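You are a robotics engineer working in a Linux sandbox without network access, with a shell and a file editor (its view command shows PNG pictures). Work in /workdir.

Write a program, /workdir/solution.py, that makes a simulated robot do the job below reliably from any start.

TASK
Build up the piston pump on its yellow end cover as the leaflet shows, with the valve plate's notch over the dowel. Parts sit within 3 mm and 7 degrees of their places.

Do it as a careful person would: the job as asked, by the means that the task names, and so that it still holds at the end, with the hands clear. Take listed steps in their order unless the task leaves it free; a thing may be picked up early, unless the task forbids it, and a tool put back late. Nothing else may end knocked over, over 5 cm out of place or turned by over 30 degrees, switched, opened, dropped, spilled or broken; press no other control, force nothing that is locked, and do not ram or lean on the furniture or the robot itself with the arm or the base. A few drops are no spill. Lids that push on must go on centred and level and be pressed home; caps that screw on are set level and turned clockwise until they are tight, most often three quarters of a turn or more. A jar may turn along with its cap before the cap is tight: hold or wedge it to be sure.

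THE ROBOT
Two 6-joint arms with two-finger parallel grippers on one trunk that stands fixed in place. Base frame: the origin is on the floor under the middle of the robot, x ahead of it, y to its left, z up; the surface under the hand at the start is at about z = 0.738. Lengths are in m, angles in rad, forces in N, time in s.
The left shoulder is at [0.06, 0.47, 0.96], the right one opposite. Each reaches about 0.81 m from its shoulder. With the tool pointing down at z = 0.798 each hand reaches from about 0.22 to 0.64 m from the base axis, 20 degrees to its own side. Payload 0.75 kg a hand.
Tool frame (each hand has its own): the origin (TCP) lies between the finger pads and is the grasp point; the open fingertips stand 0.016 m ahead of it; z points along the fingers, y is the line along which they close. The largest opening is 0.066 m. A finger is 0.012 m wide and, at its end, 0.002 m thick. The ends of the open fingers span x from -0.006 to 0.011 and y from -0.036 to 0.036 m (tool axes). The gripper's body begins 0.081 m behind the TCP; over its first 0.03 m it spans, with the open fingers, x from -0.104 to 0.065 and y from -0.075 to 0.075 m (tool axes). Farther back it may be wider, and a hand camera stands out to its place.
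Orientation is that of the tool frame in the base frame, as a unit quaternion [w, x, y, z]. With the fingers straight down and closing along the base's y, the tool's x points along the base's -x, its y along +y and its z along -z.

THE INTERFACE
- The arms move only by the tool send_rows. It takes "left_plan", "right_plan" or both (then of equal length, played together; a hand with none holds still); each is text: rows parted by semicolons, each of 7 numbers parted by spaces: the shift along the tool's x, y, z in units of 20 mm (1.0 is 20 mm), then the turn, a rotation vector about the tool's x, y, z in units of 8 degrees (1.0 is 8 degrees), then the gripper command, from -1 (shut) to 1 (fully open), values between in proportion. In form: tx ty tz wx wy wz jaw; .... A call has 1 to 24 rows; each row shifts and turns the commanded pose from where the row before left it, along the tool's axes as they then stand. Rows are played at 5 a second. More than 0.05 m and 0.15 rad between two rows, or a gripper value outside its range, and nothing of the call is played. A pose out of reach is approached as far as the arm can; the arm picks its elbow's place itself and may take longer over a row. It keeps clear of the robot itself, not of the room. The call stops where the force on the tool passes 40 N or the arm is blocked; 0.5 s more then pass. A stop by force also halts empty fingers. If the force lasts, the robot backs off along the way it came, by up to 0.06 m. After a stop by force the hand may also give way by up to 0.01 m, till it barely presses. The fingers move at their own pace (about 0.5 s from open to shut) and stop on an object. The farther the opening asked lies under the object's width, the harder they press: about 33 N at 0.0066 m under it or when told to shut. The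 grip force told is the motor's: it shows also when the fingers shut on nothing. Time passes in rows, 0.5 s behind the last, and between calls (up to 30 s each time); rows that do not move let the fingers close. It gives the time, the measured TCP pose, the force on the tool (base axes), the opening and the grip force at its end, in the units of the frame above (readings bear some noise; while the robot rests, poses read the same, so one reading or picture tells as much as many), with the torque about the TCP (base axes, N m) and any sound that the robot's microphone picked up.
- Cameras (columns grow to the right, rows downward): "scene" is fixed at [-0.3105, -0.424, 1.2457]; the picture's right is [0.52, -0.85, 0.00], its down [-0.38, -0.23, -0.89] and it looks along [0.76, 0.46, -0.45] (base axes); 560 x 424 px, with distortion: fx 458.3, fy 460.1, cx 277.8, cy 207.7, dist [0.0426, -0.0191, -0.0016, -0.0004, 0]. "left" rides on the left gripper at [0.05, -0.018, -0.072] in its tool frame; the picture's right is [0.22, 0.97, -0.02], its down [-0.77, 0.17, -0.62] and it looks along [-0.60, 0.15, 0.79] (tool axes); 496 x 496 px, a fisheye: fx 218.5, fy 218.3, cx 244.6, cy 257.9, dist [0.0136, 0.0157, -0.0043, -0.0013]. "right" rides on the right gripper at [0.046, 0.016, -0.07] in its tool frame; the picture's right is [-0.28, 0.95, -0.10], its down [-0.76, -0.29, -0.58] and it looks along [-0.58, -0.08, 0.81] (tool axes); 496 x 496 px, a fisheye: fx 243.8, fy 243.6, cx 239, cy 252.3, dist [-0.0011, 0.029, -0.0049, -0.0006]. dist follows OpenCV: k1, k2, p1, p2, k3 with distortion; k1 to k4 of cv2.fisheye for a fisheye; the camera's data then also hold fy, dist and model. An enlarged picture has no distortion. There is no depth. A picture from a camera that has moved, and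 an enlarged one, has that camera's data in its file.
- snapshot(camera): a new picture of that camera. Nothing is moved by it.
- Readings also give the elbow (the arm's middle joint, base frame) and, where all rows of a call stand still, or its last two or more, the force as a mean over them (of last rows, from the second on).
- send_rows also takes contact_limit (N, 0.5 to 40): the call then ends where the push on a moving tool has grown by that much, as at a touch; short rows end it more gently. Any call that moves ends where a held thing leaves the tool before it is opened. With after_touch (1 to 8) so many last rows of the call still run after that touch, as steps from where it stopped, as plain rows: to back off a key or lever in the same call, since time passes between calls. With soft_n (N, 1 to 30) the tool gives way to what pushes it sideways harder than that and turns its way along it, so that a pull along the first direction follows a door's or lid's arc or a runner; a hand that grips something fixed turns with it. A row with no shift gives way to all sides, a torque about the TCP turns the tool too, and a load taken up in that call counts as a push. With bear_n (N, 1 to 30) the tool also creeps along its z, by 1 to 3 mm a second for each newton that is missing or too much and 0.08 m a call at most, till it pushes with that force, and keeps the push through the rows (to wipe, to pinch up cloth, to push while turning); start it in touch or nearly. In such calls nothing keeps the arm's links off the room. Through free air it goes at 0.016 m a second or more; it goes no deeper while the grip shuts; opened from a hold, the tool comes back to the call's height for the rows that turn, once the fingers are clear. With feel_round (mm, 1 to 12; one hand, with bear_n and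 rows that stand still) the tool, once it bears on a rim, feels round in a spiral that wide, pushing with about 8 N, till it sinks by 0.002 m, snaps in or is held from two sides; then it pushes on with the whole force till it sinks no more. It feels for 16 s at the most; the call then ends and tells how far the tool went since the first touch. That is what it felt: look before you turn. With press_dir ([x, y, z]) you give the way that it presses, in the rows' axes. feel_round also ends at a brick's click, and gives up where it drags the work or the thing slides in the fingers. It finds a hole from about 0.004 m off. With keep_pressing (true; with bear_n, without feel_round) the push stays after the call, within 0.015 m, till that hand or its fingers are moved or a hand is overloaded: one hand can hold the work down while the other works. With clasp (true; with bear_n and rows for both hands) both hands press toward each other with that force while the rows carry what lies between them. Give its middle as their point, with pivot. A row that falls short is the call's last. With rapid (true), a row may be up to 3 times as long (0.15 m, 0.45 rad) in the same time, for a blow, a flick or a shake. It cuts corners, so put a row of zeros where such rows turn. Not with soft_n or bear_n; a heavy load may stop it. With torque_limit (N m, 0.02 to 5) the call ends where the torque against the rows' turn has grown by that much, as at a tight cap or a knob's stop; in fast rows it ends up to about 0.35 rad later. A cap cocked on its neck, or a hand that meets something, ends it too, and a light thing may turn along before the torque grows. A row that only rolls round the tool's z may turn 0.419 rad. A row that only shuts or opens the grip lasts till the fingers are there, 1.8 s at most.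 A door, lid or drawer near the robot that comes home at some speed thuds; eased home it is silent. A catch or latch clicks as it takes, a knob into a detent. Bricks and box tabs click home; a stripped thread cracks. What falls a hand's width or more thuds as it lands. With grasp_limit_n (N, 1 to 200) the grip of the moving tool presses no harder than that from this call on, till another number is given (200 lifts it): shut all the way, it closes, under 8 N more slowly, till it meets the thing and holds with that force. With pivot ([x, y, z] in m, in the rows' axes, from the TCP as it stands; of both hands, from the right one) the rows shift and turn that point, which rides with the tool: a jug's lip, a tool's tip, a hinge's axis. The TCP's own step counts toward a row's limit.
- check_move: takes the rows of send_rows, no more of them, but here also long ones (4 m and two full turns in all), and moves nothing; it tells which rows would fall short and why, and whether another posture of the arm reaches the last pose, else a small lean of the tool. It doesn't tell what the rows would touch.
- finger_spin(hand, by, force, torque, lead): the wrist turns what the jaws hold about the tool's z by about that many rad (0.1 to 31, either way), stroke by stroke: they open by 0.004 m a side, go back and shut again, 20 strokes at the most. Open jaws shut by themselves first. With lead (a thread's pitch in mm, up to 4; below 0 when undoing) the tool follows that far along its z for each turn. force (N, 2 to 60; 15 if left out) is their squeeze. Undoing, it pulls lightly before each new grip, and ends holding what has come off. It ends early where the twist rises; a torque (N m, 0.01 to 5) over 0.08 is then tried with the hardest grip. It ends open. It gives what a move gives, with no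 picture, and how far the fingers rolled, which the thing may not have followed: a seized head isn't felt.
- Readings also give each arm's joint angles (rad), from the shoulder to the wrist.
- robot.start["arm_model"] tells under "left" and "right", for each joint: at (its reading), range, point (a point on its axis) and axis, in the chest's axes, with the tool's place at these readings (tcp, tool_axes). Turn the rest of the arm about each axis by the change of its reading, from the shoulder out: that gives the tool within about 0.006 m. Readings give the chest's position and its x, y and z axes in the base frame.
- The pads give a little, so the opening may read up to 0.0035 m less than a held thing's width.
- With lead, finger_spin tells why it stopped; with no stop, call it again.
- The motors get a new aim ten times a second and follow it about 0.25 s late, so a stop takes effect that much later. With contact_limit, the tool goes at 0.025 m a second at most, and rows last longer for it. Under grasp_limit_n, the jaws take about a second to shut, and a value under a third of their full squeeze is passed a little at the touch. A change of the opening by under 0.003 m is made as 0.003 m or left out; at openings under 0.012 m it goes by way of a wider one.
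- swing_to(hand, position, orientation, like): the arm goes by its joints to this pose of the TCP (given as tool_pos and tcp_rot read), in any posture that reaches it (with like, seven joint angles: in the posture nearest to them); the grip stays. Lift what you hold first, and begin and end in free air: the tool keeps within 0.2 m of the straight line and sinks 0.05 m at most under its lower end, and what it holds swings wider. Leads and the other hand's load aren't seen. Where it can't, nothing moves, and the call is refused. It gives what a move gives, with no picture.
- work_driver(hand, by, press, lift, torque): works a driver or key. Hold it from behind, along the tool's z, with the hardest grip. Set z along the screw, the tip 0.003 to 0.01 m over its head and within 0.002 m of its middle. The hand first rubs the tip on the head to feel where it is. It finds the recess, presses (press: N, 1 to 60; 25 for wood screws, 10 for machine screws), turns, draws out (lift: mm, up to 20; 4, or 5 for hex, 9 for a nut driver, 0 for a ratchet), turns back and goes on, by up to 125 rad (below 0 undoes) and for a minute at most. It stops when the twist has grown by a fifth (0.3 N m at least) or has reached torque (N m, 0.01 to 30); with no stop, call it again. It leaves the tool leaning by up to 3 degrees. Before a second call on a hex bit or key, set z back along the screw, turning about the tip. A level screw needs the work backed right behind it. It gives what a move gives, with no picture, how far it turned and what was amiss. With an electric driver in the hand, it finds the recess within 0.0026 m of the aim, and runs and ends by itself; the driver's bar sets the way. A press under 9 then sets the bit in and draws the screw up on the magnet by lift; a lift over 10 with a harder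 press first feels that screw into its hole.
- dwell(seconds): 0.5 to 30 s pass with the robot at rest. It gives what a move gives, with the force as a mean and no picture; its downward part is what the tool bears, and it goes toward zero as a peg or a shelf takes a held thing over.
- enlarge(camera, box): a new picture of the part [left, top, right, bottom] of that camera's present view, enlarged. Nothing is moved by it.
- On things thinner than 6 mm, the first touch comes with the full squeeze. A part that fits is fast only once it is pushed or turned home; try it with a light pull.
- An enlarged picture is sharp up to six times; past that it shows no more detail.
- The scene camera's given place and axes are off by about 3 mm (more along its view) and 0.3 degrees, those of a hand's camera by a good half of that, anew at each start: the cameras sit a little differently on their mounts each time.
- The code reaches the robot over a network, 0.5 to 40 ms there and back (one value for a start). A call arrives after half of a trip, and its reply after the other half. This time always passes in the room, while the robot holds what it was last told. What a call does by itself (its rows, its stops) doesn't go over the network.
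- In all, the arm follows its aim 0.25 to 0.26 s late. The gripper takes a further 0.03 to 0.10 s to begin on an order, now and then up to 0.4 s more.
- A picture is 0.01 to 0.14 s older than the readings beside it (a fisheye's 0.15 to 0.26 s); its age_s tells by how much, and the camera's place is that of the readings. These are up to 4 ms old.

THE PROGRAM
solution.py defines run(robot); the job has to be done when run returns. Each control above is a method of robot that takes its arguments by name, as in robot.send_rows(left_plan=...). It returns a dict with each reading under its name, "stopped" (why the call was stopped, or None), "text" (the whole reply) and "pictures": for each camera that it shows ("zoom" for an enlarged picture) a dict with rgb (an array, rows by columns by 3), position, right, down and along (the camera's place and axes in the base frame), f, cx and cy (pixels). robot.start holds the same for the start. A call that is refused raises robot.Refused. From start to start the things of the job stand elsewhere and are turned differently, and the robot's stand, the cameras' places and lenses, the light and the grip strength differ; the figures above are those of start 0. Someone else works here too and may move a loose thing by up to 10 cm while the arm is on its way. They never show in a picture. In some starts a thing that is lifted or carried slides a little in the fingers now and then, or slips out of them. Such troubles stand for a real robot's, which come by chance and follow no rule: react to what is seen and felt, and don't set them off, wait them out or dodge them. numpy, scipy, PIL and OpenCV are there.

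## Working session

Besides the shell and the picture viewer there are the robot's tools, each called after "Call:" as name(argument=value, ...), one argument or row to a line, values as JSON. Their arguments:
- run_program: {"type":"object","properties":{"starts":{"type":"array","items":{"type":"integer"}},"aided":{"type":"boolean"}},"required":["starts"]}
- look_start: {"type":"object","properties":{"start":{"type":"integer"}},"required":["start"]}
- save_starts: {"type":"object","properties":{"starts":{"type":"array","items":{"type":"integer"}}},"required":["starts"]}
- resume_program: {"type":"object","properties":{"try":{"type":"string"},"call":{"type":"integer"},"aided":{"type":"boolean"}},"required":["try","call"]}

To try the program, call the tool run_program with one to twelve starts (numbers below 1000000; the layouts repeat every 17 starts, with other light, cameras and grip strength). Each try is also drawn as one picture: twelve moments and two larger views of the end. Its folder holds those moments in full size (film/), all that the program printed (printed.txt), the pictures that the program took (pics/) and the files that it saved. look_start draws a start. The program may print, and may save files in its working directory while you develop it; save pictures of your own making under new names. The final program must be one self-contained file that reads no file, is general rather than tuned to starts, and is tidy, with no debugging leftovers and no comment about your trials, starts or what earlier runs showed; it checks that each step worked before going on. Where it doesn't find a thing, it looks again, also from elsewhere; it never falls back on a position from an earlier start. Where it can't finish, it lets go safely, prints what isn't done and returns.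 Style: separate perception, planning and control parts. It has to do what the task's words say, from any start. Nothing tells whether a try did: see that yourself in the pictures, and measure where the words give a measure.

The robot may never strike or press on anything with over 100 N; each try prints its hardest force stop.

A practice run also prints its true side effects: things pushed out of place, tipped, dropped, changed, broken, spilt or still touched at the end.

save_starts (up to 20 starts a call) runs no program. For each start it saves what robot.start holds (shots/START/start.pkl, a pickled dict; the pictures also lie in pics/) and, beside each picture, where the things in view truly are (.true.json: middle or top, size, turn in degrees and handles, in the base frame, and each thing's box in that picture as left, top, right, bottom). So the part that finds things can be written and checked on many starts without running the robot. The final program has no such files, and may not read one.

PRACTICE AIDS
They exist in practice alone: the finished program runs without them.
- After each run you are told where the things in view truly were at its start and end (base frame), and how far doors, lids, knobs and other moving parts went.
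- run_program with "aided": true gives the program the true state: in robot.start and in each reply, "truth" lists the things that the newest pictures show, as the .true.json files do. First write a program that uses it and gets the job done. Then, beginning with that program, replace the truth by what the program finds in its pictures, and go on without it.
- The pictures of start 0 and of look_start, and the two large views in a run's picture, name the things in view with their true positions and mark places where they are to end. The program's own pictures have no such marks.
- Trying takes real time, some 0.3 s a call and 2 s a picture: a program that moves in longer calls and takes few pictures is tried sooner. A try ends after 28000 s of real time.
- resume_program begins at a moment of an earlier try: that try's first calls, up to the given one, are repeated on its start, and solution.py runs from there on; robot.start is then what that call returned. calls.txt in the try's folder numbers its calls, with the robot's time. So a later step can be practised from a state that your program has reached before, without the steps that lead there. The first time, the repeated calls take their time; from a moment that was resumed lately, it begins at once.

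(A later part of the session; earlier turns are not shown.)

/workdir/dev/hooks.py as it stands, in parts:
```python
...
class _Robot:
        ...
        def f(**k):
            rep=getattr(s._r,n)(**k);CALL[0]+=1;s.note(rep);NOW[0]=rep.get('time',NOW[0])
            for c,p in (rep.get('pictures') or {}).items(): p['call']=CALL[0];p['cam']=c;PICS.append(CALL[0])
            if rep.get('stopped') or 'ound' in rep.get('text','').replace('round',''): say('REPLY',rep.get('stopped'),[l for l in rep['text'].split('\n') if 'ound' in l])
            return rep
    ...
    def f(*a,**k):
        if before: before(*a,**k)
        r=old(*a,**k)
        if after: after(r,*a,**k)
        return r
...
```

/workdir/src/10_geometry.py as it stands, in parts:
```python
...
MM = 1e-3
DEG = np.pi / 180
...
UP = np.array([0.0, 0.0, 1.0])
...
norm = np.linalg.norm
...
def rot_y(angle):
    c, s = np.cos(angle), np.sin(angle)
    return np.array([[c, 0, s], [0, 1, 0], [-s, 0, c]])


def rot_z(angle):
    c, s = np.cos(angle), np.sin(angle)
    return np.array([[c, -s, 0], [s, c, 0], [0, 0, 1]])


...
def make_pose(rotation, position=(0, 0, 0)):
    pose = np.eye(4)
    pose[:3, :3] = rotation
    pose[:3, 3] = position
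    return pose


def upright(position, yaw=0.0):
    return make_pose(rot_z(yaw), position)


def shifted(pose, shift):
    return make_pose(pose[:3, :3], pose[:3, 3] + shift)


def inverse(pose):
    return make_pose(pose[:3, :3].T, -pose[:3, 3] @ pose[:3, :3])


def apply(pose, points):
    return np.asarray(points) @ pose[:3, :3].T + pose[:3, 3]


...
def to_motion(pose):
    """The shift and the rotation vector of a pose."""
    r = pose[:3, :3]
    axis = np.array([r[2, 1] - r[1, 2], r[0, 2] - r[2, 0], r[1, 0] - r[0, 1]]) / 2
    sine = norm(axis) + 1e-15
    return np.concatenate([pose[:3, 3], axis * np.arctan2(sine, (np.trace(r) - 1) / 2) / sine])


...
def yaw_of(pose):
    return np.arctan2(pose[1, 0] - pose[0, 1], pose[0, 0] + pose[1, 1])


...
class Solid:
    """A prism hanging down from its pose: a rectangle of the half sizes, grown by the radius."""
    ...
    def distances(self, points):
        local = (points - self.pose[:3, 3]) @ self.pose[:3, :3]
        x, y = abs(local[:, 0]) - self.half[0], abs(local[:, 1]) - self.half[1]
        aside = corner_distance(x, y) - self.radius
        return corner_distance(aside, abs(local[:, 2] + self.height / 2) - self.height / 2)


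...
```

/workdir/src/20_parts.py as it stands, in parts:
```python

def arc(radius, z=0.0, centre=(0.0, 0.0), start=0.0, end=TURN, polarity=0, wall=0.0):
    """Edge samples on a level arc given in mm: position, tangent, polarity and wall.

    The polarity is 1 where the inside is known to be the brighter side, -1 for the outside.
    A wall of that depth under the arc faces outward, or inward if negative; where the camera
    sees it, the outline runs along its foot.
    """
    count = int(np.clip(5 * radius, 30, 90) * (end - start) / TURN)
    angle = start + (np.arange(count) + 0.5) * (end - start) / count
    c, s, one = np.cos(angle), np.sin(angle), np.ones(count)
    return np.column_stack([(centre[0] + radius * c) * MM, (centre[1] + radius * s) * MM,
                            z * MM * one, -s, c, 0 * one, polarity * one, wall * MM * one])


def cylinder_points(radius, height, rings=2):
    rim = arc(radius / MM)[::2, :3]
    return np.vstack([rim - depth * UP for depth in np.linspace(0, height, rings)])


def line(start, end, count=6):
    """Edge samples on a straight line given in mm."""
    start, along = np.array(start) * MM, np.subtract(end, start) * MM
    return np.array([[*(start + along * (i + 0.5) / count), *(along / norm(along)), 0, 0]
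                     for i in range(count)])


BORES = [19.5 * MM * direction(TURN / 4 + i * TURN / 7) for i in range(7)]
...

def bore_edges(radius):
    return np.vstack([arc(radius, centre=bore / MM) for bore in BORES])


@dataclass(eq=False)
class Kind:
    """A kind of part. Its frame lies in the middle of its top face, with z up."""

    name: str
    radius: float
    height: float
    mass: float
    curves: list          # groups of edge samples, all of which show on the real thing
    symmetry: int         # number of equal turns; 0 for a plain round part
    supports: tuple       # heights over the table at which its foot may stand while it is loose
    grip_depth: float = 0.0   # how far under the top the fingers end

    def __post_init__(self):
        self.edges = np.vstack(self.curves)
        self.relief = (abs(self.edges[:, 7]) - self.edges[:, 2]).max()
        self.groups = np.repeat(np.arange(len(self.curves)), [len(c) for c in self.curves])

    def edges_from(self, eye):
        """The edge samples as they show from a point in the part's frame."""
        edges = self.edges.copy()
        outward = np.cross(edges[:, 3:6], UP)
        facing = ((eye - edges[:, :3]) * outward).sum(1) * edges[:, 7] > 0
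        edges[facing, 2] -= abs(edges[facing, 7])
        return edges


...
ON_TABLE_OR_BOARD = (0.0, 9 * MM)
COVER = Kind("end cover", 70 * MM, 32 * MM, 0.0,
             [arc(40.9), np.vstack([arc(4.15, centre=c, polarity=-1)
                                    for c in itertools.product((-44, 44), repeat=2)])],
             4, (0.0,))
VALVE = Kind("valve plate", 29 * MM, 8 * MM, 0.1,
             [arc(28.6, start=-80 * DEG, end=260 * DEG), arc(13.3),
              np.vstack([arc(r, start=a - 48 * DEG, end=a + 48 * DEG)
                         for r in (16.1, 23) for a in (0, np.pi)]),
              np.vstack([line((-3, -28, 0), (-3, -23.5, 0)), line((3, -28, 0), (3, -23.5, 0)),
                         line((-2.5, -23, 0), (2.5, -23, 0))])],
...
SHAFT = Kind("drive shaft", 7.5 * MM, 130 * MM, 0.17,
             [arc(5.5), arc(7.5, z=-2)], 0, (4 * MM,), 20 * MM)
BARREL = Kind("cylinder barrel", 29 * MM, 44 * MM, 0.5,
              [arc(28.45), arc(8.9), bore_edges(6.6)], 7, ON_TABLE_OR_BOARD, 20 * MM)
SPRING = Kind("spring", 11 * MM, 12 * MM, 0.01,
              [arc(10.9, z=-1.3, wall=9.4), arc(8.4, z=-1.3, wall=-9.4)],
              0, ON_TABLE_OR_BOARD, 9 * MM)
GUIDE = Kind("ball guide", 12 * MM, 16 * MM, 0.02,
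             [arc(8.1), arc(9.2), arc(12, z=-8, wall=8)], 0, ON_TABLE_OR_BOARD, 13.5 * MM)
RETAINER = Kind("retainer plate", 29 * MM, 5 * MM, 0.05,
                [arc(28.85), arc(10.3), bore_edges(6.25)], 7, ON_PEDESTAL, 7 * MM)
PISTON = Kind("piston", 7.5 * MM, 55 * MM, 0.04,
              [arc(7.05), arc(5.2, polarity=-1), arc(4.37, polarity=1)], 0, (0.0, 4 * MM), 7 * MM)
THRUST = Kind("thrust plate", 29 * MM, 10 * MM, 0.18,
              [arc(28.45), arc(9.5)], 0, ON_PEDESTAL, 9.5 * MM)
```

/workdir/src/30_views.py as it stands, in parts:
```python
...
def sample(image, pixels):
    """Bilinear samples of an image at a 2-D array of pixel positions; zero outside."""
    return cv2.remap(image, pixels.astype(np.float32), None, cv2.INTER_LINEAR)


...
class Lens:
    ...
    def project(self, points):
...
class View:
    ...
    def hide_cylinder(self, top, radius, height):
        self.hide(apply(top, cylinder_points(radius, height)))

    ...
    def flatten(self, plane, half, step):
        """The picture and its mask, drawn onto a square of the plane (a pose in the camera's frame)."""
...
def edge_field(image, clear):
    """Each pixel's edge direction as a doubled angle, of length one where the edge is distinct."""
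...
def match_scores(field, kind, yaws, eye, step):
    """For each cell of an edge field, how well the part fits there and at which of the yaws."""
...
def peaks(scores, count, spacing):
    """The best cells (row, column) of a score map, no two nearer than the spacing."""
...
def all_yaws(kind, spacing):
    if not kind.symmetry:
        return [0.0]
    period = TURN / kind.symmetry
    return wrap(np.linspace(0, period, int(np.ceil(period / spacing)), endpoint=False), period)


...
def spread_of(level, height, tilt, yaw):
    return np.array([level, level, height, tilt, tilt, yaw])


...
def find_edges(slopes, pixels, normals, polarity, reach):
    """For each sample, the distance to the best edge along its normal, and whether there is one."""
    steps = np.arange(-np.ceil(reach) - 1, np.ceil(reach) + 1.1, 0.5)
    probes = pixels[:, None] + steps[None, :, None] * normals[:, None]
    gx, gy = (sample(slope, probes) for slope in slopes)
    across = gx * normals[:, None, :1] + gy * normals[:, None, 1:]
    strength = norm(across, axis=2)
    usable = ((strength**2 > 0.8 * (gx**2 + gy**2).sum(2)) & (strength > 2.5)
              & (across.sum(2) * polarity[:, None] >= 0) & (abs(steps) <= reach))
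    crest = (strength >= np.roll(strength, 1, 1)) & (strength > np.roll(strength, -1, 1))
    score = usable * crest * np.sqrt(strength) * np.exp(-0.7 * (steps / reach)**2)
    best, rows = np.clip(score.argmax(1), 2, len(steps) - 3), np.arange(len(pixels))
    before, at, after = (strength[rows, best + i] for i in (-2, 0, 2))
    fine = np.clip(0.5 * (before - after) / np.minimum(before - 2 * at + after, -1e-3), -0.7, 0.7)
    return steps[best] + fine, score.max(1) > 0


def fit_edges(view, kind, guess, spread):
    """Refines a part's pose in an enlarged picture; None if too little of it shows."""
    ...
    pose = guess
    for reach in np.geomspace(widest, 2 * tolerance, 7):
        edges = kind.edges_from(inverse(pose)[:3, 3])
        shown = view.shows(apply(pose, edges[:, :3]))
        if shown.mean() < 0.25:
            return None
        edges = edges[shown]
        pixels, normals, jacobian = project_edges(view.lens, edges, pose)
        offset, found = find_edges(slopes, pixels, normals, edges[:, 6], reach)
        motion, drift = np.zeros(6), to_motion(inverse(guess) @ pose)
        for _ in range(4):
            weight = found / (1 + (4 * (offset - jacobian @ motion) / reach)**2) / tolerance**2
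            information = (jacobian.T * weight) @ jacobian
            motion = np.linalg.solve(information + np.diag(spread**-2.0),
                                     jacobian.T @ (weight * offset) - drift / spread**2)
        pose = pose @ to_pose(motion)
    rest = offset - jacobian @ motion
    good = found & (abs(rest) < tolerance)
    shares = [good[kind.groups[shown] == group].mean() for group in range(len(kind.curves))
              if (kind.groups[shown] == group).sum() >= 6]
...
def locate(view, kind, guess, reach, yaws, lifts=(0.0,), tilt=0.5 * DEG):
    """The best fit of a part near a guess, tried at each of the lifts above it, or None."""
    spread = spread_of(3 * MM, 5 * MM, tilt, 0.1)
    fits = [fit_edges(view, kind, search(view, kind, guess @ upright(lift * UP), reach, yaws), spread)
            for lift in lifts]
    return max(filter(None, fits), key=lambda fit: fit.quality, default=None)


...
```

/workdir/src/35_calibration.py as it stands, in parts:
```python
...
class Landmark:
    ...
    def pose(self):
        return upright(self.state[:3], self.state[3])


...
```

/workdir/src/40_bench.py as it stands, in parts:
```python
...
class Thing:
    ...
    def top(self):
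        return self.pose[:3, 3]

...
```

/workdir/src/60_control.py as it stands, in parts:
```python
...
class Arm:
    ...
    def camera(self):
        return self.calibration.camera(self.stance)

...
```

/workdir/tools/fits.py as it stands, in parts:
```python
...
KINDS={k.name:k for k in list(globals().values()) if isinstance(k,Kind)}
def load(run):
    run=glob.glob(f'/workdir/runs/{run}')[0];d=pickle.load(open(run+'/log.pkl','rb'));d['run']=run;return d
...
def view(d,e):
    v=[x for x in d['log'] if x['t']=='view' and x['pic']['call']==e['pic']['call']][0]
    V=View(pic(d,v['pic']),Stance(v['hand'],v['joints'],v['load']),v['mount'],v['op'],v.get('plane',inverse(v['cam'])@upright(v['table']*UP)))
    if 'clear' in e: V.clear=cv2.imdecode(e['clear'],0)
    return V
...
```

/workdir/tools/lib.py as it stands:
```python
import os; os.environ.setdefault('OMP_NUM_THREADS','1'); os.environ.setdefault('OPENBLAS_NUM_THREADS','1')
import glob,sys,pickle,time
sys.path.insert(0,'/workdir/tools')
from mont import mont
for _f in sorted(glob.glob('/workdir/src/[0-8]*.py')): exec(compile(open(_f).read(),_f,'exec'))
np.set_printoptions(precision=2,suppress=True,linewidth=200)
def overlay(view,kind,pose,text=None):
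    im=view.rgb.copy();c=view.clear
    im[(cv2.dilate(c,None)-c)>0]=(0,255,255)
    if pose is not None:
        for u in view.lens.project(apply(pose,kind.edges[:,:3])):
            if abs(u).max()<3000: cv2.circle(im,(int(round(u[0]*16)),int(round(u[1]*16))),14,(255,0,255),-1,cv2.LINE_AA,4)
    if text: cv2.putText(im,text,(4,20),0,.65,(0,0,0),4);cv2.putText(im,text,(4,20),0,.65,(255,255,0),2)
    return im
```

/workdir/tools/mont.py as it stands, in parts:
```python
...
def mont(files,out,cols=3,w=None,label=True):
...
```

View /workdir/v/a.png

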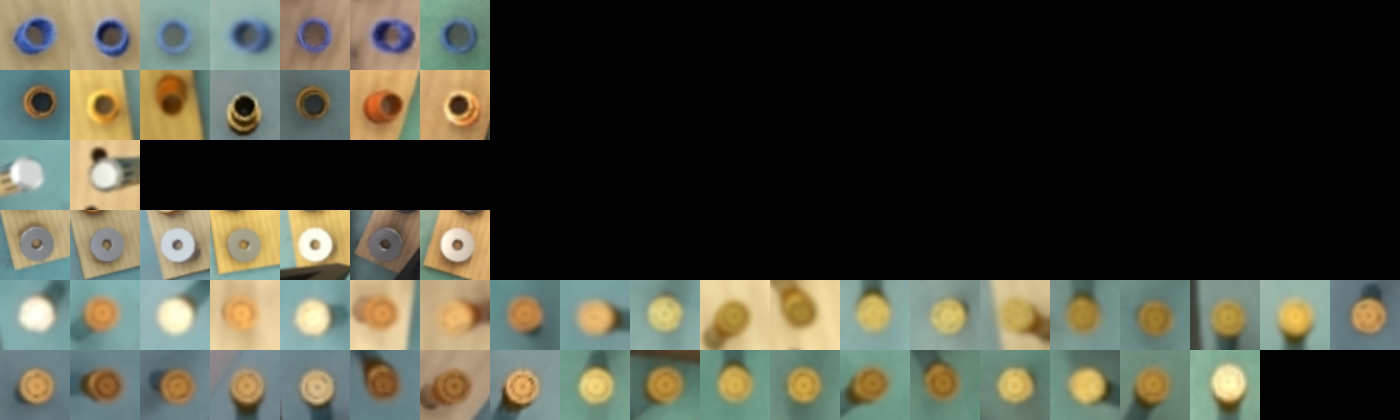

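```bash
cd /workdir && cat > exp/mos.py <<'E'
import sys,re; sys.path[:0]=['/workdir/tools']
from fits import *
import warnings;warnings.simplefilter('ignore')
ims=[[],[],[]]
for s in(0,3,8,10):
    d=load(f'012_start{s}');I=[];O=[];F=[]
    for e in [e for e in d['log'] if e['t']=='view' and e['pic']['cam']!='zoom'][1:]:
        v=view(d,e);cam=e['cam'];plane=upright([.55,0,e['table']])
        im,cl=v.flatten(inverse(cam)@plane,.64,.004);n=len(im)//2;xy=(np.dstack(np.indices(cl.shape)[::-1])-n)*.004+[.55,0]
        r=norm(xy-cam[:2,3],axis=2);ok=(cl>0)&(r<.4)
        L=np.log(im+10);f=np.dstack([L[...,0]-L[...,1],L[...,2]-L[...,1],.3*L.mean(2)])
        S=f[ok&(r<.25)&(xy[...,0]>.3)];S=S[S[:,0]<np.percentile(S[:,0],50)];t=np.median(S,0);print(s,t,end='; ')
        I.append(np.where(ok[...,None],im,np.nan));O.append(np.where(ok,norm(f-t,axis=2),np.nan))
    print()
    o=np.clip(np.nanmin(O,0)/.3,0,1);o2=np.clip(np.nanmedian(O,0)/.3,0,1)
    for l,x in zip(ims,(np.nanmedian(I,0),np.dstack([o]*3)*255,np.dstack([o2]*3)*255)): l.append(np.ascontiguousarray(np.nan_to_num(x,nan=90).astype(np.uint8).transpose(1,0,2)[::-1,::-1][40:-40]))
mont(sum(ims,[]),'v/a.png',4,400)
E
python3 exp/mos.py
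```

```text
0 [-0.31 -0.01  1.53]; 0 [-0.3  -0.01  1.54]; 0 [-0.35 -0.02  1.46]; 0 [-0.31 -0.01  1.48]; 0 [-0.3   0.03  1.49]; 0 [-0.36  0.04  1.48]; 0 [-0.39  0.03  1.48]; 0 [-0.38  0.04  1.42]; 
3 [-0.21 -0.03  1.53]; 3 [-0.21 -0.03  1.54]; 3 [-0.23 -0.03  1.52]; 3 [-0.22 -0.03  1.51]; 3 [-0.21 -0.05  1.54]; 3 [-0.26 -0.04  1.53]; 3 [-0.27 -0.04  1.51]; 3 [-0.2  -0.06  1.51]; 
8 [-0.18  0.05  1.49]; 8 [-0.17  0.04  1.38]; 8 [-0.18  0.05  1.48]; 8 [-0.19  0.05  1.47]; 8 [-0.17 -0.01  1.49]; 8 [-0.19 -0.01  1.49]; 8 [-0.18 -0.    1.41]; 8 [-0.16 -0.    1.48]; 
10 [-0.31 -0.12  1.5 ]; 10 [-0.3  -0.12  1.48]; 10 [-0.29 -0.13  1.48]; 10 [-0.29 -0.13  1.46]; 10 [-0.23 -0.16  1.51]; 10 [-0.35 -0.18  1.49]; 10 [-0.33 -0.18  1.45]; 10 [-0.28 -0.18  1.45]; 
```

View /workdir/v/a.png

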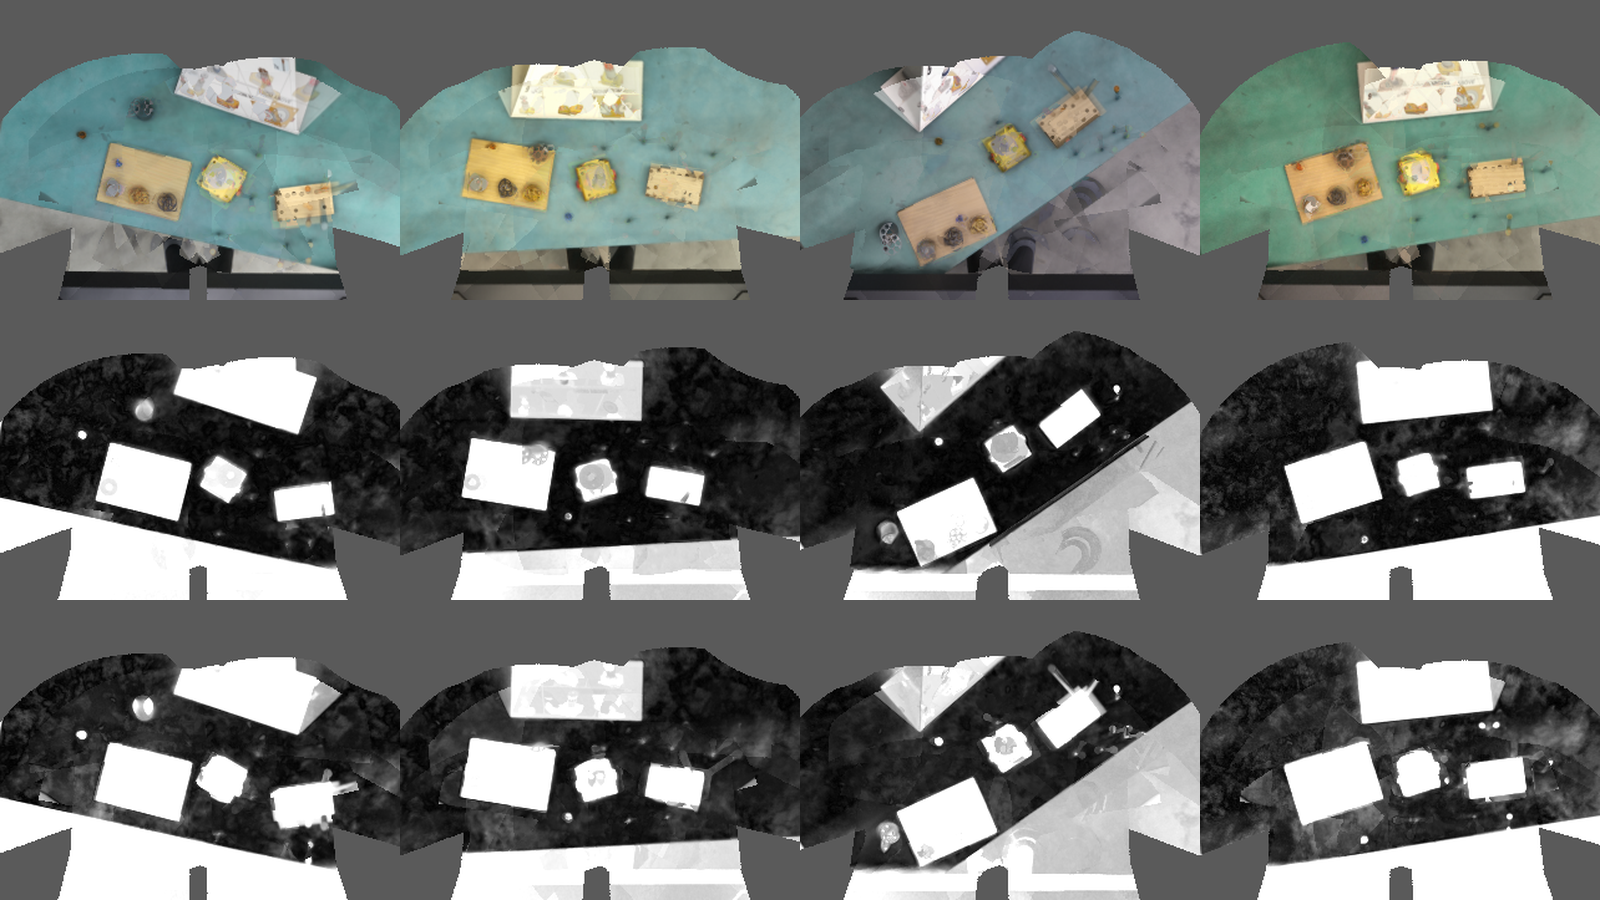

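```bash
cd /workdir && cat > /tmp/b.py <<'E'
import sys,re; sys.path[:0]=['/workdir/tools']
from fits import *
ims=[]
for k in(VALVE,BARREL,GUIDE,SPRING):
    L=[]
    for run in('012_start3','012_start0','012_start8','008_start10'):
        d=load(run);L+=[(d,e) for e in d['log'] if e['t']=='fit' and e['kind']==k.name and e['q']]
    print(k.name,[round(e['q'],2) for d,e in L])
    for d,e in L[:3]:
        v=view(d,e);im=v.flatten(e['pose'],k.radius*1.2,k.radius*1.2/260)[0].astype(np.uint8);eye=inverse(e['pose'])[:3,3];E=k.edges_from(eye)[:,:3]
        for u in (eye[:2]+(E[:,:2]-eye[:2])*(eye[2]/(eye[2]-E[:,2:])))/(k.radius*1.2/260)+260: cv2.circle(im,(int(u[0]*16),int(u[1]*16)),14,(255,0,255),-1,cv2.LINE_AA,4)
        ims.append(im)
mont([ims[i] for i in(0,1,3,5,6,7,8,9,10)],'v/a.png',3)
E
python3 /tmp/b.py
```

```text
valve plate [np.float64(0.76), np.float64(0.69), np.float64(0.74), np.float64(0.78), np.float64(0.8), np.float64(0.31), np.float64(0.82), np.float64(0.81), np.float64(0.81), np.float64(0.82), np.float64(0.64), np.float64(0.57)]
cylinder barrel [np.float64(0.58), np.float64(0.73), np.float64(0.38), np.float64(0.55), np.float64(0.79), np.float64(0.02), np.float64(0.63), np.float64(0.61), np.float64(0.34)]
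ball guide [np.float64(0.72), np.float64(0.79), np.float64(1.0)]
spring [np.float64(0.89), np.float64(0.9), np.float64(0.9)]
```

View /workdir/v/a.png

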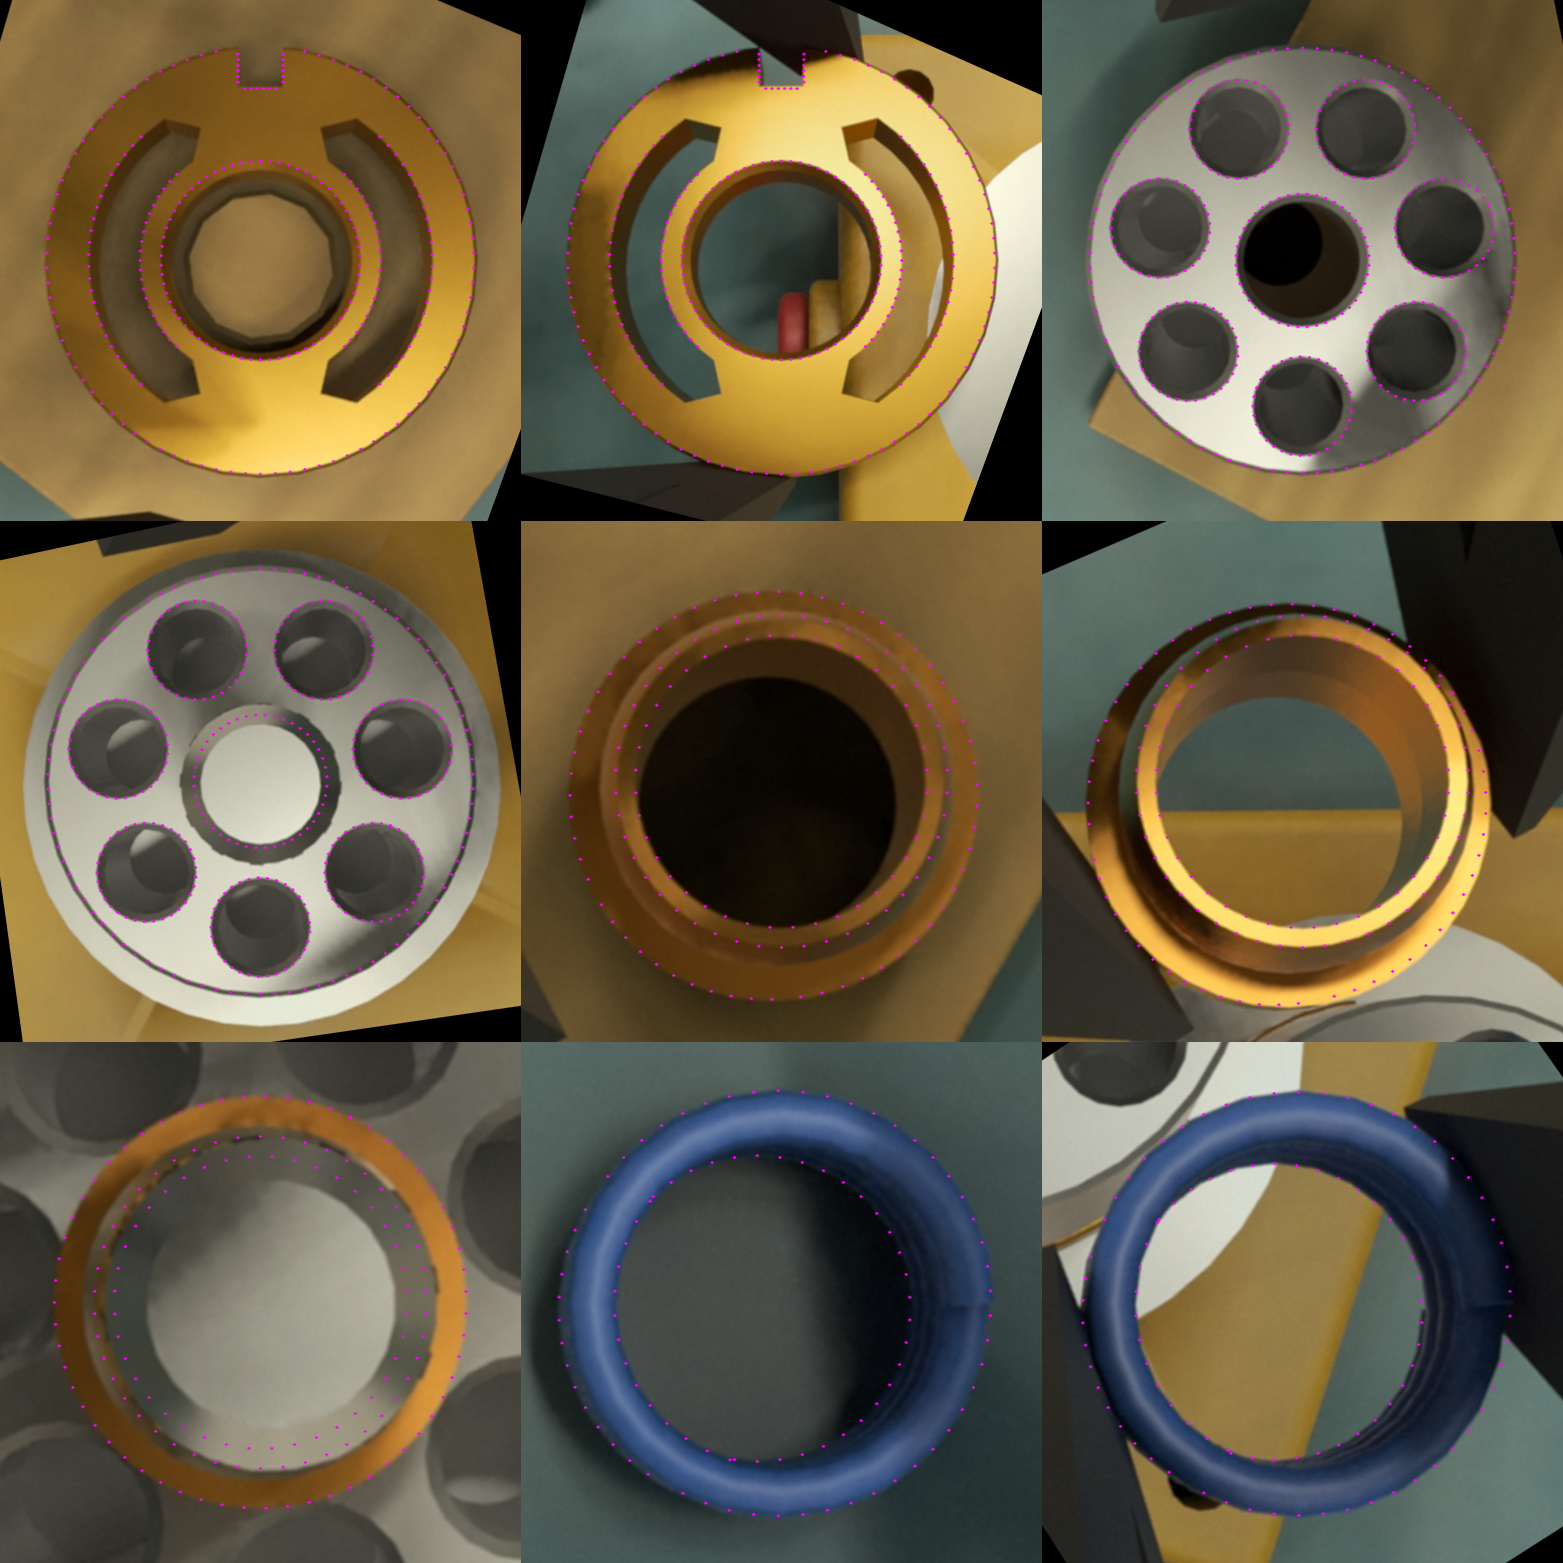

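```bash
cd /workdir && cat > /tmp/b.py <<'E'
import sys,re; sys.path[:0]=['/workdir/tools']
from fits import *
ims=[];d=load('012_start3');F={e['pic']['call']:e for e in d['log'] if e['t']=='fit'}
G=[e for e in F.values() if e['kind']=='ball guide']
prof=[(8.15,0),(9.2,0),(10.2,-5),(12,-7)]
K=Kind('g',.012,.016,0,[arc(8.15),arc(9.2)],0,())
K2=Kind('g',.012,.016,0,[arc(r,z=z) for r,z in prof+[(12,-16),(8.15,-16)]],0,())
for e,g in((F[336],F[336]['pose']@upright(.028*UP)),(G[0],G[0]['pose']),(G[1],G[1]['pose'])):
    v=view(d,e);v.clear[:]=1;f=fit_edges(v,K,g,spread_of(.002,.0003 if e is F[336] else .004,.001,.1));print(to_motion(inverse(g)@f.pose)*1e3,f.quality)
    c=v.lens.project(apply(f.pose,[0,0,-.007]));r=v.lens.focal[0]*.017/f.pose[2,3];s=550/(2*r)
    im=cv2.warpAffine(v.rgb,np.array([[s,0,275-s*c[0]],[0,s,275-s*c[1]]]),(550,550),flags=cv2.INTER_CUBIC)
    for u in (v.lens.project(apply(f.pose,K2.edges[:,:3]))-c)*s+275: cv2.circle(im,(int(u[0]*16),int(u[1]*16)),14,(255,0,255),-1,cv2.LINE_AA,4)
    ims.append(im)
mont(ims,'v/a.png',3)
E
python3 /tmp/b.py
```

```text
[ 0.05 -0.11 -0.08  0.01  0.02  0.  ] 0.35523255813953486
[ 0.07 -0.15 -2.19 -0.01 -0.   -0.  ] 1.0
[ 0.05 -0.06 -0.53 -0.   -0.01  0.  ] 0.9833164812942365
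```

View /workdir/v/a.png

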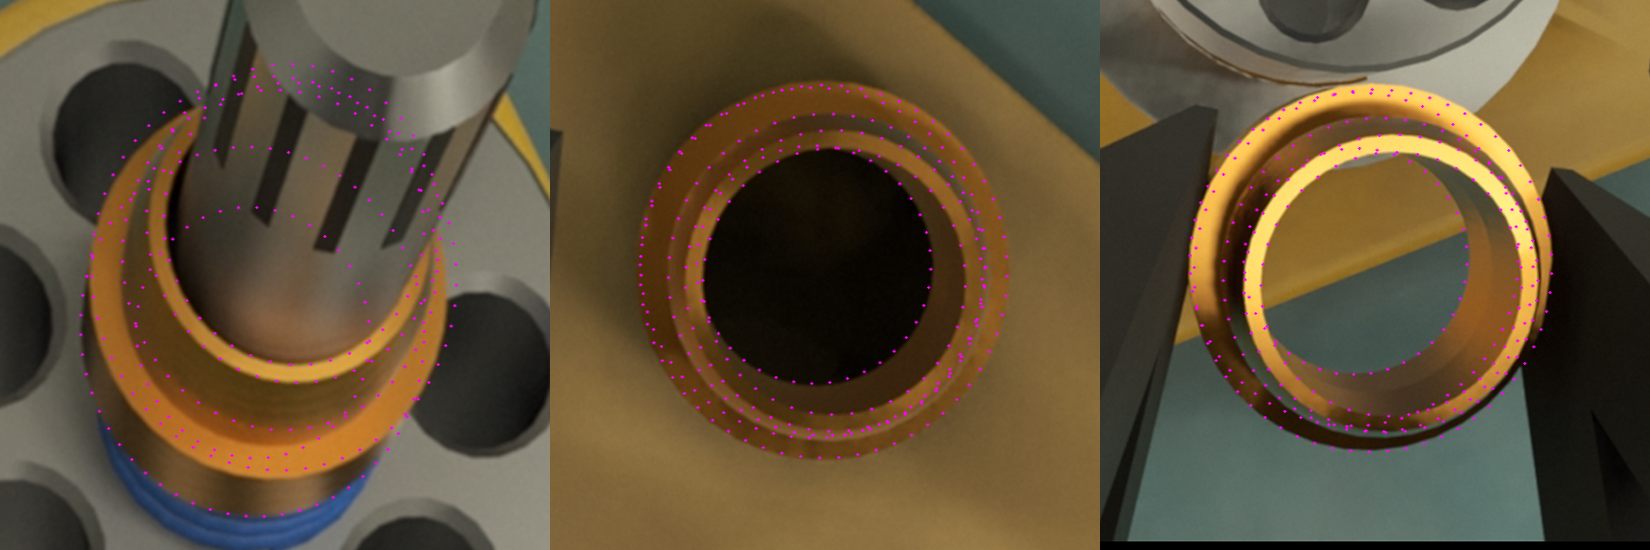

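```bash
cd /workdir && cat > /tmp/e.py <<'E'
from tools.sub import sub
sub('20_parts.py','''polarity=0, wall=0.0):
    """Edge samples on a level arc given in mm: position, tangent, polarity and wall.
''','''polarity=0, wall=0.0, bevel=0.0):
    """Edge samples on a level arc given in mm: position, tangent, polarity, wall and bevel.
''')
sub('20_parts.py','''    sees it, the outline runs along its foot.
''','''    sees it, the outline runs along its foot. A bevel, signed likewise, shows either of its edges.
''')
sub('20_parts.py','polarity * one, wall * MM * one])','np.outer(one, [polarity, wall * MM, bevel * MM])])')
sub('20_parts.py','*(along / norm(along)), 0, 0]','*(along / norm(along)), 0, 0, 0]')
sub('20_parts.py','''def bore_edges(radius):
    return np.vstack([arc(radius, centre=bore / MM) for bore in BORES])''','''def bore_edges(radius):
    return np.vstack([arc(radius, centre=bore / MM, bevel=5.87 - radius) for bore in BORES])''')
sub('20_parts.py','[arc(28.6, start=-80 * DEG, end=260 * DEG), arc(13.3),','[arc(28.5, start=-80 * DEG, end=260 * DEG, bevel=0.4), arc(13.3, bevel=-1.1),')
sub('20_parts.py','[arc(28.45), arc(8.9), bore_edges(6.6)], 7,','[arc(28.45, bevel=0.45), arc(8.9, bevel=-1.05), bore_edges(6.6)],\n              7,')
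sub('20_parts.py','[arc(8.1), arc(9.2), arc(12, z=-8, wall=8)], 0, ON_TABLE_OR_BOARD, 13.5 * MM)','[arc(7.95), arc(8.97), arc(11.95, z=-8, wall=8)], 0, ON_TABLE_OR_BOARD, 13.5 * MM, tint=1)')
sub('20_parts.py','[arc(28.85), arc(10.3), bore_edges(6.25)], 7,','[arc(28.5, bevel=0.4), arc(10.3, bevel=-0.45), bore_edges(6.25)],\n                7,')
sub('20_parts.py','[arc(7.05), arc(5.2, polarity=-1), arc(4.37, polarity=1)], 0, (0.0, 4 * MM), 7 * MM)','[arc(7.05, bevel=0.4), arc(5.2, polarity=-1), arc(4.37, polarity=1)],\n              0, (0.0, 4 * MM), 7 * MM, tint=1)')
sub('20_parts.py','[arc(28.45), arc(9.5)]','[arc(28.45, bevel=0.45), arc(9.5, bevel=-1.5)]')
sub('20_parts.py','0, ON_TABLE_OR_BOARD, 9 * MM)','0, ON_TABLE_OR_BOARD, 9 * MM, tint=-1)')
sub('20_parts.py','''    grip_depth: float = 0.0   # how far under the top the fingers end
''','''    grip_depth: float = 0.0   # how far under the top the fingers end
    tint: int = 0         # 1 if it is more red than blue, -1 if more blue than red
''')
sub('30_views.py','''    steps = np.arange(-np.ceil(reach) - 1, np.ceil(reach) + 1.1, 0.5)
''','''    steps = np.arange(-np.ceil(reach.max()) - 1, np.ceil(reach.max()) + 1.1, 0.5)
''')
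sub('30_views.py','''        offset, found = find_edges(slopes, pixels, normals, edges[:, 6], reach)
        motion, drift = np.zeros(6), to_motion(inverse(guess) @ pose)
        for _ in range(4):
''','''        bevel = np.cross(edges[:, 3:6], UP) * edges[:, 8:] - abs(edges[:, 8:]) * UP
        half = (jacobian[:, :3] * bevel).sum(1) / 2
        across, found = find_edges(slopes, pixels + half[:, None] * normals, normals, edges[:, 6],
                                   reach + abs(half[:, None]))
        motion, drift = np.zeros(6), to_motion(inverse(guess) @ pose)
        for _ in range(4):
            offset = across - abs(half) * np.sign(across - jacobian @ motion)
''')
sub('30_views.py','''@dataclass
class Fit:''','''def candidates(view, kind, plane, half, count):
    """Scores and poses of the places in a square of a plane that look most like a part's top."""
    step = max(kind.radius / 24, norm(plane[:3, 3]) / 300)
    image, clear = view.flatten(plane, half + kind.radius, step)
    scores, yaws = match_scores(edge_field(image, clear), kind, all_yaws(kind, 15 * DEG),
                                inverse(plane)[:3, 3], step)
    rim = cylinder_points(0.8 * kind.radius, 0, 1)[:, :2] / step
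    for row, column in peaks(scores, count, kind.radius / step):
        red, _, blue = np.median(sample(image, (rim + [column, row])[None])[0], axis=0)
        offset = (np.array([column, row]) - len(scores) // 2) * step
        if kind.tint * (red - blue) >= 0 and norm(offset) < half:
            yield scores[row, column], plane @ upright([*offset, 0], yaws[row, column])


@dataclass
class Fit:''')
E
python3 /tmp/e.py
cat > tools/refit.py <<'E'
from fits import *
Q={}
for run in sys.argv[1].split(','):
    d=load(run)
    for e in d['log']:
        if e['t']=='fit' and e['q'] and e['kind']!='end cover' and (len(sys.argv)<3 or e['kind'] in sys.argv[2]):
            f=locate(view(d,e),KINDS[e['kind']],e['guess'],e['reach'],e['yaws'],e['lifts'],e['tilt'])
            Q.setdefault(e['kind'],[]).append('%.2f>%.2f(%.1f)'%(e['q'],f.quality,((e['cam']@f.pose)[2,3]-d['table'])/MM if e['tilt']<.01 else (f.pose-e['guess'])[2,3]/MM) if f else 'None')
for k,v in Q.items(): print(k,*v)
E
python3 tools/refit.py 012_start3,012_start0,012_start8
```

```text
valve plate 0.76>0.80(26.1) 0.69>0.72(-0.6) 0.74>0.79(39.5) 0.78>0.80(25.5) 0.80>0.82(-0.8) 0.31>0.77(39.9) 0.82>0.82(25.3) 0.81>0.82(-0.6) 0.81>0.81(38.7)
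drive shaft 0.87>0.87(132.7) 0.90>0.90(-1.0) 0.90>0.90(139.0) 0.89>0.89(139.5) 0.83>0.83(139.7) 0.88>0.88(139.3) 0.87>0.87(139.8) 0.89>0.89(140.3) 0.85>0.85(133.7) 0.85>0.85(-1.0) 1.00>1.00(140.2) 0.90>0.90(133.3) 0.85>0.85(-3.8) 0.87>0.87(139.5)
cylinder barrel 0.58>0.88(51.4) 0.73>0.74(-1.9) 0.38>0.86(83.6) 0.55>0.70(83.9) 0.79>0.83(43.0) 0.02>0.02(44.0)
spring 0.89>0.89(10.7) 0.90>0.90(0.3) 0.90>0.90(95.6)
ball guide 0.72>0.98(23.3) 0.79>0.89(0.1) 1.00>1.00(109.9)
retainer plate 0.65>0.87(24.1) 0.76>0.86(-0.3) 0.64>0.79(108.9) 0.58>0.73(110.3)
piston 0.92>1.00(54.1) 0.95>0.97(-1.1) 0.08>0.13(95.2)
```

```bash
cd /workdir && cat > src/38_chart.py <<'E'


# ------------------------------------------------------------------------------------------------
# Perception: the bare table and the fixtures on it
# ------------------------------------------------------------------------------------------------

class Chart:
    """A map of where the table's own colour has been seen."""

    STEP, HALF, MIDDLE = 4 * MM, 0.68, np.array([0.55, 0.0])

    def __init__(self):
        count = int(round(self.HALF / self.STEP))
        self.places = (np.dstack(np.indices((2 * count + 1,) * 2)[::-1]) - count) * self.STEP + self.MIDDLE
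        self.unlikeness = np.full(self.places.shape[:2], np.nan)

    def add(self, view, camera, table):
        image, clear = view.flatten(inverse(camera) @ upright([*self.MIDDLE, table]), self.HALF, self.STEP)
        red, green, blue = np.log(image + 10).transpose(2, 0, 1)
        colours = np.dstack([red - green, blue - green, 0.1 * (red + green + blue)])
        distance = norm(self.places - camera[:2, 3], axis=2)
        below = colours[(clear > 0) & (distance < 0.25)]
        table_colour = np.median(below[below[:, 0] <= np.percentile(below[:, 0], 40)], axis=0)
        seen = (clear > 0) & (distance < 1.9 * (camera[2, 3] - table))
        self.unlikeness = np.fmin(self.unlikeness, np.where(seen, norm(colours - table_colour, axis=2), np.nan))

    @property
    def cover(self):
        """1 where something hides the table or it ends, -1 where it is bare, 0 where it was not seen."""
        return np.nan_to_num(np.clip((self.unlikeness - 0.13) / 0.06, -1, 1)).astype(np.float32)

    def rectangle(self, size, taken):
        """The footprint of that size which stands out best, apart from the solids already taken."""
        cover = self.cover
        for solid in taken:
            points = np.insert(self.places.reshape(-1, 2), 2, solid.pose[2, 3], axis=1)
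            cover[solid.distances(points).reshape(cover.shape) < 0.012] = -0.5
        half, border = np.array(size[:2]) / 2, 0.024
        reach = int((norm(half) + border) / self.STEP)
        cells = (np.dstack(np.indices((2 * reach + 1,) * 2)[::-1]) - reach) * self.STEP
        cover = np.pad(cover, reach)
        options = []
        for yaw in np.arange(-90, 90, 2.5) * DEG:
            outside = (abs(cells @ rot_z(yaw)[:2, :2]) - half).max(axis=2)
            template = (-np.sign(outside) * (abs(outside) < border)).astype(np.float32)
            _, score, _, (column, row) = cv2.minMaxLoc(cv2.matchTemplate(cover, template, cv2.TM_CCORR))
            options.append((score, upright([*self.places[row, column], 0], yaw)))
        return max(options, key=lambda option: option[0])[1]

    def fixtures(self, table, cover):
        """The parts board, the rack and the leaflet, which leans away from the end cover."""
        solids = []
        for size in (BOARD_SIZE, RACK_SIZE):
            pose = shifted(self.rectangle(size, [cover, *solids]), (table + size[2]) * UP)
            solids.append(Solid(pose, size[2], half=(size[0] / 2, size[1] / 2)))
        stand = shifted(self.rectangle(LEAFLET_STAND, [cover, *solids]), table * UP)
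        if apply(inverse(stand), cover.pose[:3, 3])[0] > 0:
            stand = stand @ upright((0, 0, 0), np.pi)
        sheet = (stand @ make_pose(rot_y(-LEAFLET_SLOPE), (-LEAFLET_STAND[0] / 2, 0, 0))
                 @ upright((LEAFLET_HEIGHT / 2, 0, 0)))
        return [*solids, Solid(sheet, 0.12, 4 * MM, (LEAFLET_HEIGHT / 2, LEAFLET_STAND[1] / 2))]

    def open_places(self, room):
        """Places on a coarse grid with at least that much bare table all round."""
        distance = cv2.distanceTransform((self.cover < 0).astype(np.uint8), cv2.DIST_L2, 5) * self.STEP
        return self.places[::5, ::5][distance[::5, ::5] > room]
E
cat >> src/20_parts.py <<'E'

BOARD_SIZE = (0.19, 0.27, 0.009)
RACK_SIZE = (0.096, 0.176, 0.03)
LEAFLET_STAND, LEAFLET_HEIGHT, LEAFLET_SLOPE = (0.193, 0.42), 0.297, 63 * DEG
E
cat > exp/mos.py <<'E'
import sys,re; sys.path[:0]=['/workdir/tools']
from fits import *
KN={'pump end cover':COVER,'valve plate':VALVE,'cylinder barrel':BARREL,'retainer plate':RETAINER,'thrust plate':THRUST,'pump piston':PISTON,'barrel spring':SPRING,'ball guide':GUIDE,'drive shaft':SHAFT}
for s in(0,3,8,10):
    d=load(f'012_start{s}');ch=Chart();T0=[e for e in d['log'] if e['t']=='truth'][0]['truth'];T=[(KN[t['name']],np.array([*t['centre'][:2],t['foot_top_z'][0]+KN[t['name']].height])) for t in T0 if t['name'] in KN]
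    off=d['things'][0][1][:3,3]-[p for k,p in T if k is COVER][0];known=[Thing(COVER,d['things'][0][1])];out={k:[] for k in KN.values()}
    for e in [e for e in d['log'] if e['t']=='view' and e['pic']['cam']!='zoom'][1:]:
        v=view(d,e);cam=e['cam'];ch.add(v,cam,e['table']);med=np.median(v.rgb[v.clear>0],0)
        for k in list(KN.values())[1:]:
            for t in known: v.hide_cylinder(inverse(cam)@t.pose,t.kind.radius+.002,t.kind.height)
            z=e['table']+np.mean(k.supports)+k.height
            for sc,p in candidates(v,k,inverse(cam)@upright([*cam[:2,3],z]),.21,20):
                if sc<.42: break
                w=(cam@p)[:3,3];m=[q for kk,q in T if kk is k and norm((q+off-w)[:2])<.012]
                c=np.median(sample(v.rgb,v.lens.project(apply(p,cylinder_points(.8*k.radius,0,1)))[None])[0],0)
                out[k].append('%s%.2f/%.1f'%('*' if m else '',sc,c[0]/med[0]))
                if m: known.append(Thing(k,upright(m[0]+off)))
    for k in out: print(' ',k.name,*out[k])
    t0=time.time();F=ch.fixtures(d['table'],known[0].solid);print(s,[(f.pose[:2,3]/MM,round(yaw_of(f.pose)/DEG-90)) for f in F],[(t['centre'][:2],t['yaw']) for t in T0 if t['name'] not in KN],time.time()-t0)
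E
python3 exp/mos.py
```

```text
  end cover
  valve plate 0.46/1.6 0.55/1.4 *0.78/1.6
  cylinder barrel 0.55/0.5 0.58/0.7 *0.74/1.0
  retainer plate *0.73/0.8
  thrust plate 0.54/1.6 0.62/1.4 *0.74/1.2
  piston 0.89/1.7 0.89/1.7 *0.72/1.5 *0.72/1.9 0.56/1.6 0.89/1.6 0.89/1.6 0.88/1.6 0.88/1.7 0.87/1.8 *0.69/1.8 *0.69/1.8 *0.60/1.6 *0.50/1.7 0.89/1.8 0.89/1.9 0.89/1.8 0.88/1.8 0.46/1.8 0.45/1.8 *0.68/1.6 0.56/1.7 0.55/1.6 0.53/1.8 0.51/1.6 0.48/1.6 0.44/1.6 0.43/1.7 0.42/1.6 0.74/0.7
  spring 0.48/1.6 *0.80/0.9
  ball guide *0.77/1.3
  drive shaft 0.77/1.1 0.63/1.1 0.51/1.1 *0.52/1.5 0.51/1.1 0.71/1.1 0.60/1.4 0.44/1.4
0 [(array([450., 180.]), -105), (array([ 386., -336.]), -80), (array([ 726.26, -135.25]), -108)] [([0.757, -0.14], -108.0), ([0.447, 0.183], -104.0), ([0.384, -0.329], -82.0)] 0.3334338665008545
  end cover
  valve plate 0.51/1.4 *0.70/1.3
  cylinder barrel 0.58/0.5 *0.42/0.6
  retainer plate *0.69/0.5
  thrust plate 0.63/1.4 *0.73/1.2
  piston 0.89/1.6 0.89/1.5 0.89/1.6 0.89/1.5 0.88/1.6 0.87/1.6 *0.62/1.5 *0.56/1.4 0.54/1.4 0.51/1.2 0.48/0.8 0.89/1.6 0.89/1.6 0.88/1.5 0.88/1.5 0.87/1.6 0.87/1.6 *0.68/1.1 *0.59/1.4 0.89/1.5 0.89/1.5 0.76/1.5 0.60/1.5 0.89/1.5 0.88/1.5 0.88/1.4 0.88/1.4 *0.67/1.1 *0.64/1.3 0.64/1.5 *0.63/1.2 0.57/1.5 0.44/1.5 0.78/1.1 0.48/0.8 0.52/0.8 0.83/1.2 0.47/1.8 0.65/1.6 0.44/1.8 0.42/1.6
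  spring *0.73/0.8
  ball guide 0.42/1.7 *0.63/1.7 0.48/1.7
  drive shaft 0.70/1.1 0.55/0.6 0.47/1.0 *0.52/1.3 0.47/1.0 0.45/0.9 0.43/1.4 0.49/1.4
3 [(array([470., 292.]), -100), (array([ 434., -240.]), -100), (array([712.92,  76.  ]), -90)] [([0.47, 0.292], -99.0), ([0.432, -0.24], -100.0), ([0.743, 0.073], -92.0)] 0.3357100486755371
  end cover
  valve plate *0.65/1.2
  cylinder barrel 0.51/0.7 *0.89/1.3
  retainer plate *0.60/0.8
  thrust plate *0.63/0.9
  piston 0.44/0.6 0.85/1.5 0.84/1.6 0.84/1.6 0.83/1.5 0.83/1.5 *0.70/1.2 *0.69/1.4 *0.66/1.7 *0.63/1.6 0.53/1.4 0.84/1.5 0.83/1.5 0.83/1.6 0.82/1.5 0.81/1.5 0.81/1.4 *0.65/1.2 *0.62/1.5 *0.61/1.7 0.75/1.0 0.53/2.1 0.46/2.0
  spring *0.83/0.8
  ball guide *0.66/1.6
  drive shaft 0.72/0.8 0.67/0.7 0.51/1.1 0.59/0.6 0.45/0.7 0.46/0.7
8 [(array([322., 172.]), -65), (array([ 650., -224.]), -50), (array([796.56, 148.35]), -48)] [([0.651, -0.226], -52.0), ([0.823, 0.163], -49.0), ([0.326, 0.169], -66.0)] 0.33674073219299316
  end cover
  valve plate 0.53/1.6 *0.79/1.6
  cylinder barrel 0.55/0.6 *0.48/1.0
  retainer plate *0.70/0.7
  thrust plate 0.64/1.6 *0.63/1.3
  piston 0.90/1.9 0.88/1.9 0.88/1.9 0.87/2.0 0.87/2.0 *0.69/1.8 *0.68/1.5 *0.63/1.4 0.44/0.9 0.87/1.9 0.87/2.0 0.86/2.0 0.86/2.0 0.86/2.0 0.85/2.0 0.84/1.9 *0.70/1.8 *0.69/1.8 *0.62/1.4 0.89/1.8 0.89/1.8 0.89/1.8 0.87/1.8 0.86/1.8 0.86/1.7 *0.66/1.3 0.65/1.8 0.59/1.7 0.49/2.1 0.45/1.3 0.89/1.8 0.63/1.9 0.56/1.9 0.56/1.8 0.51/2.1 0.50/2.0 0.47/1.6 0.45/2.0 0.44/1.8 0.43/1.8 0.68/1.2 0.52/2.0
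  spring *0.69/0.7
  ball guide 0.82/1.7 0.43/1.4 0.46/1.7 *0.55/1.7
  drive shaft 0.75/1.4 0.59/0.5 0.46/0.8 *0.78/1.6 0.44/1.7 0.52/1.4
10 [(array([446., 212.]), -72), (array([ 454., -308.]), -82), (array([721.03, -78.53]), -85)] [([0.748, -0.076], -84.0), ([0.441, 0.215], -73.0), ([0.45, -0.305], -82.0)] 0.33104872703552246
```

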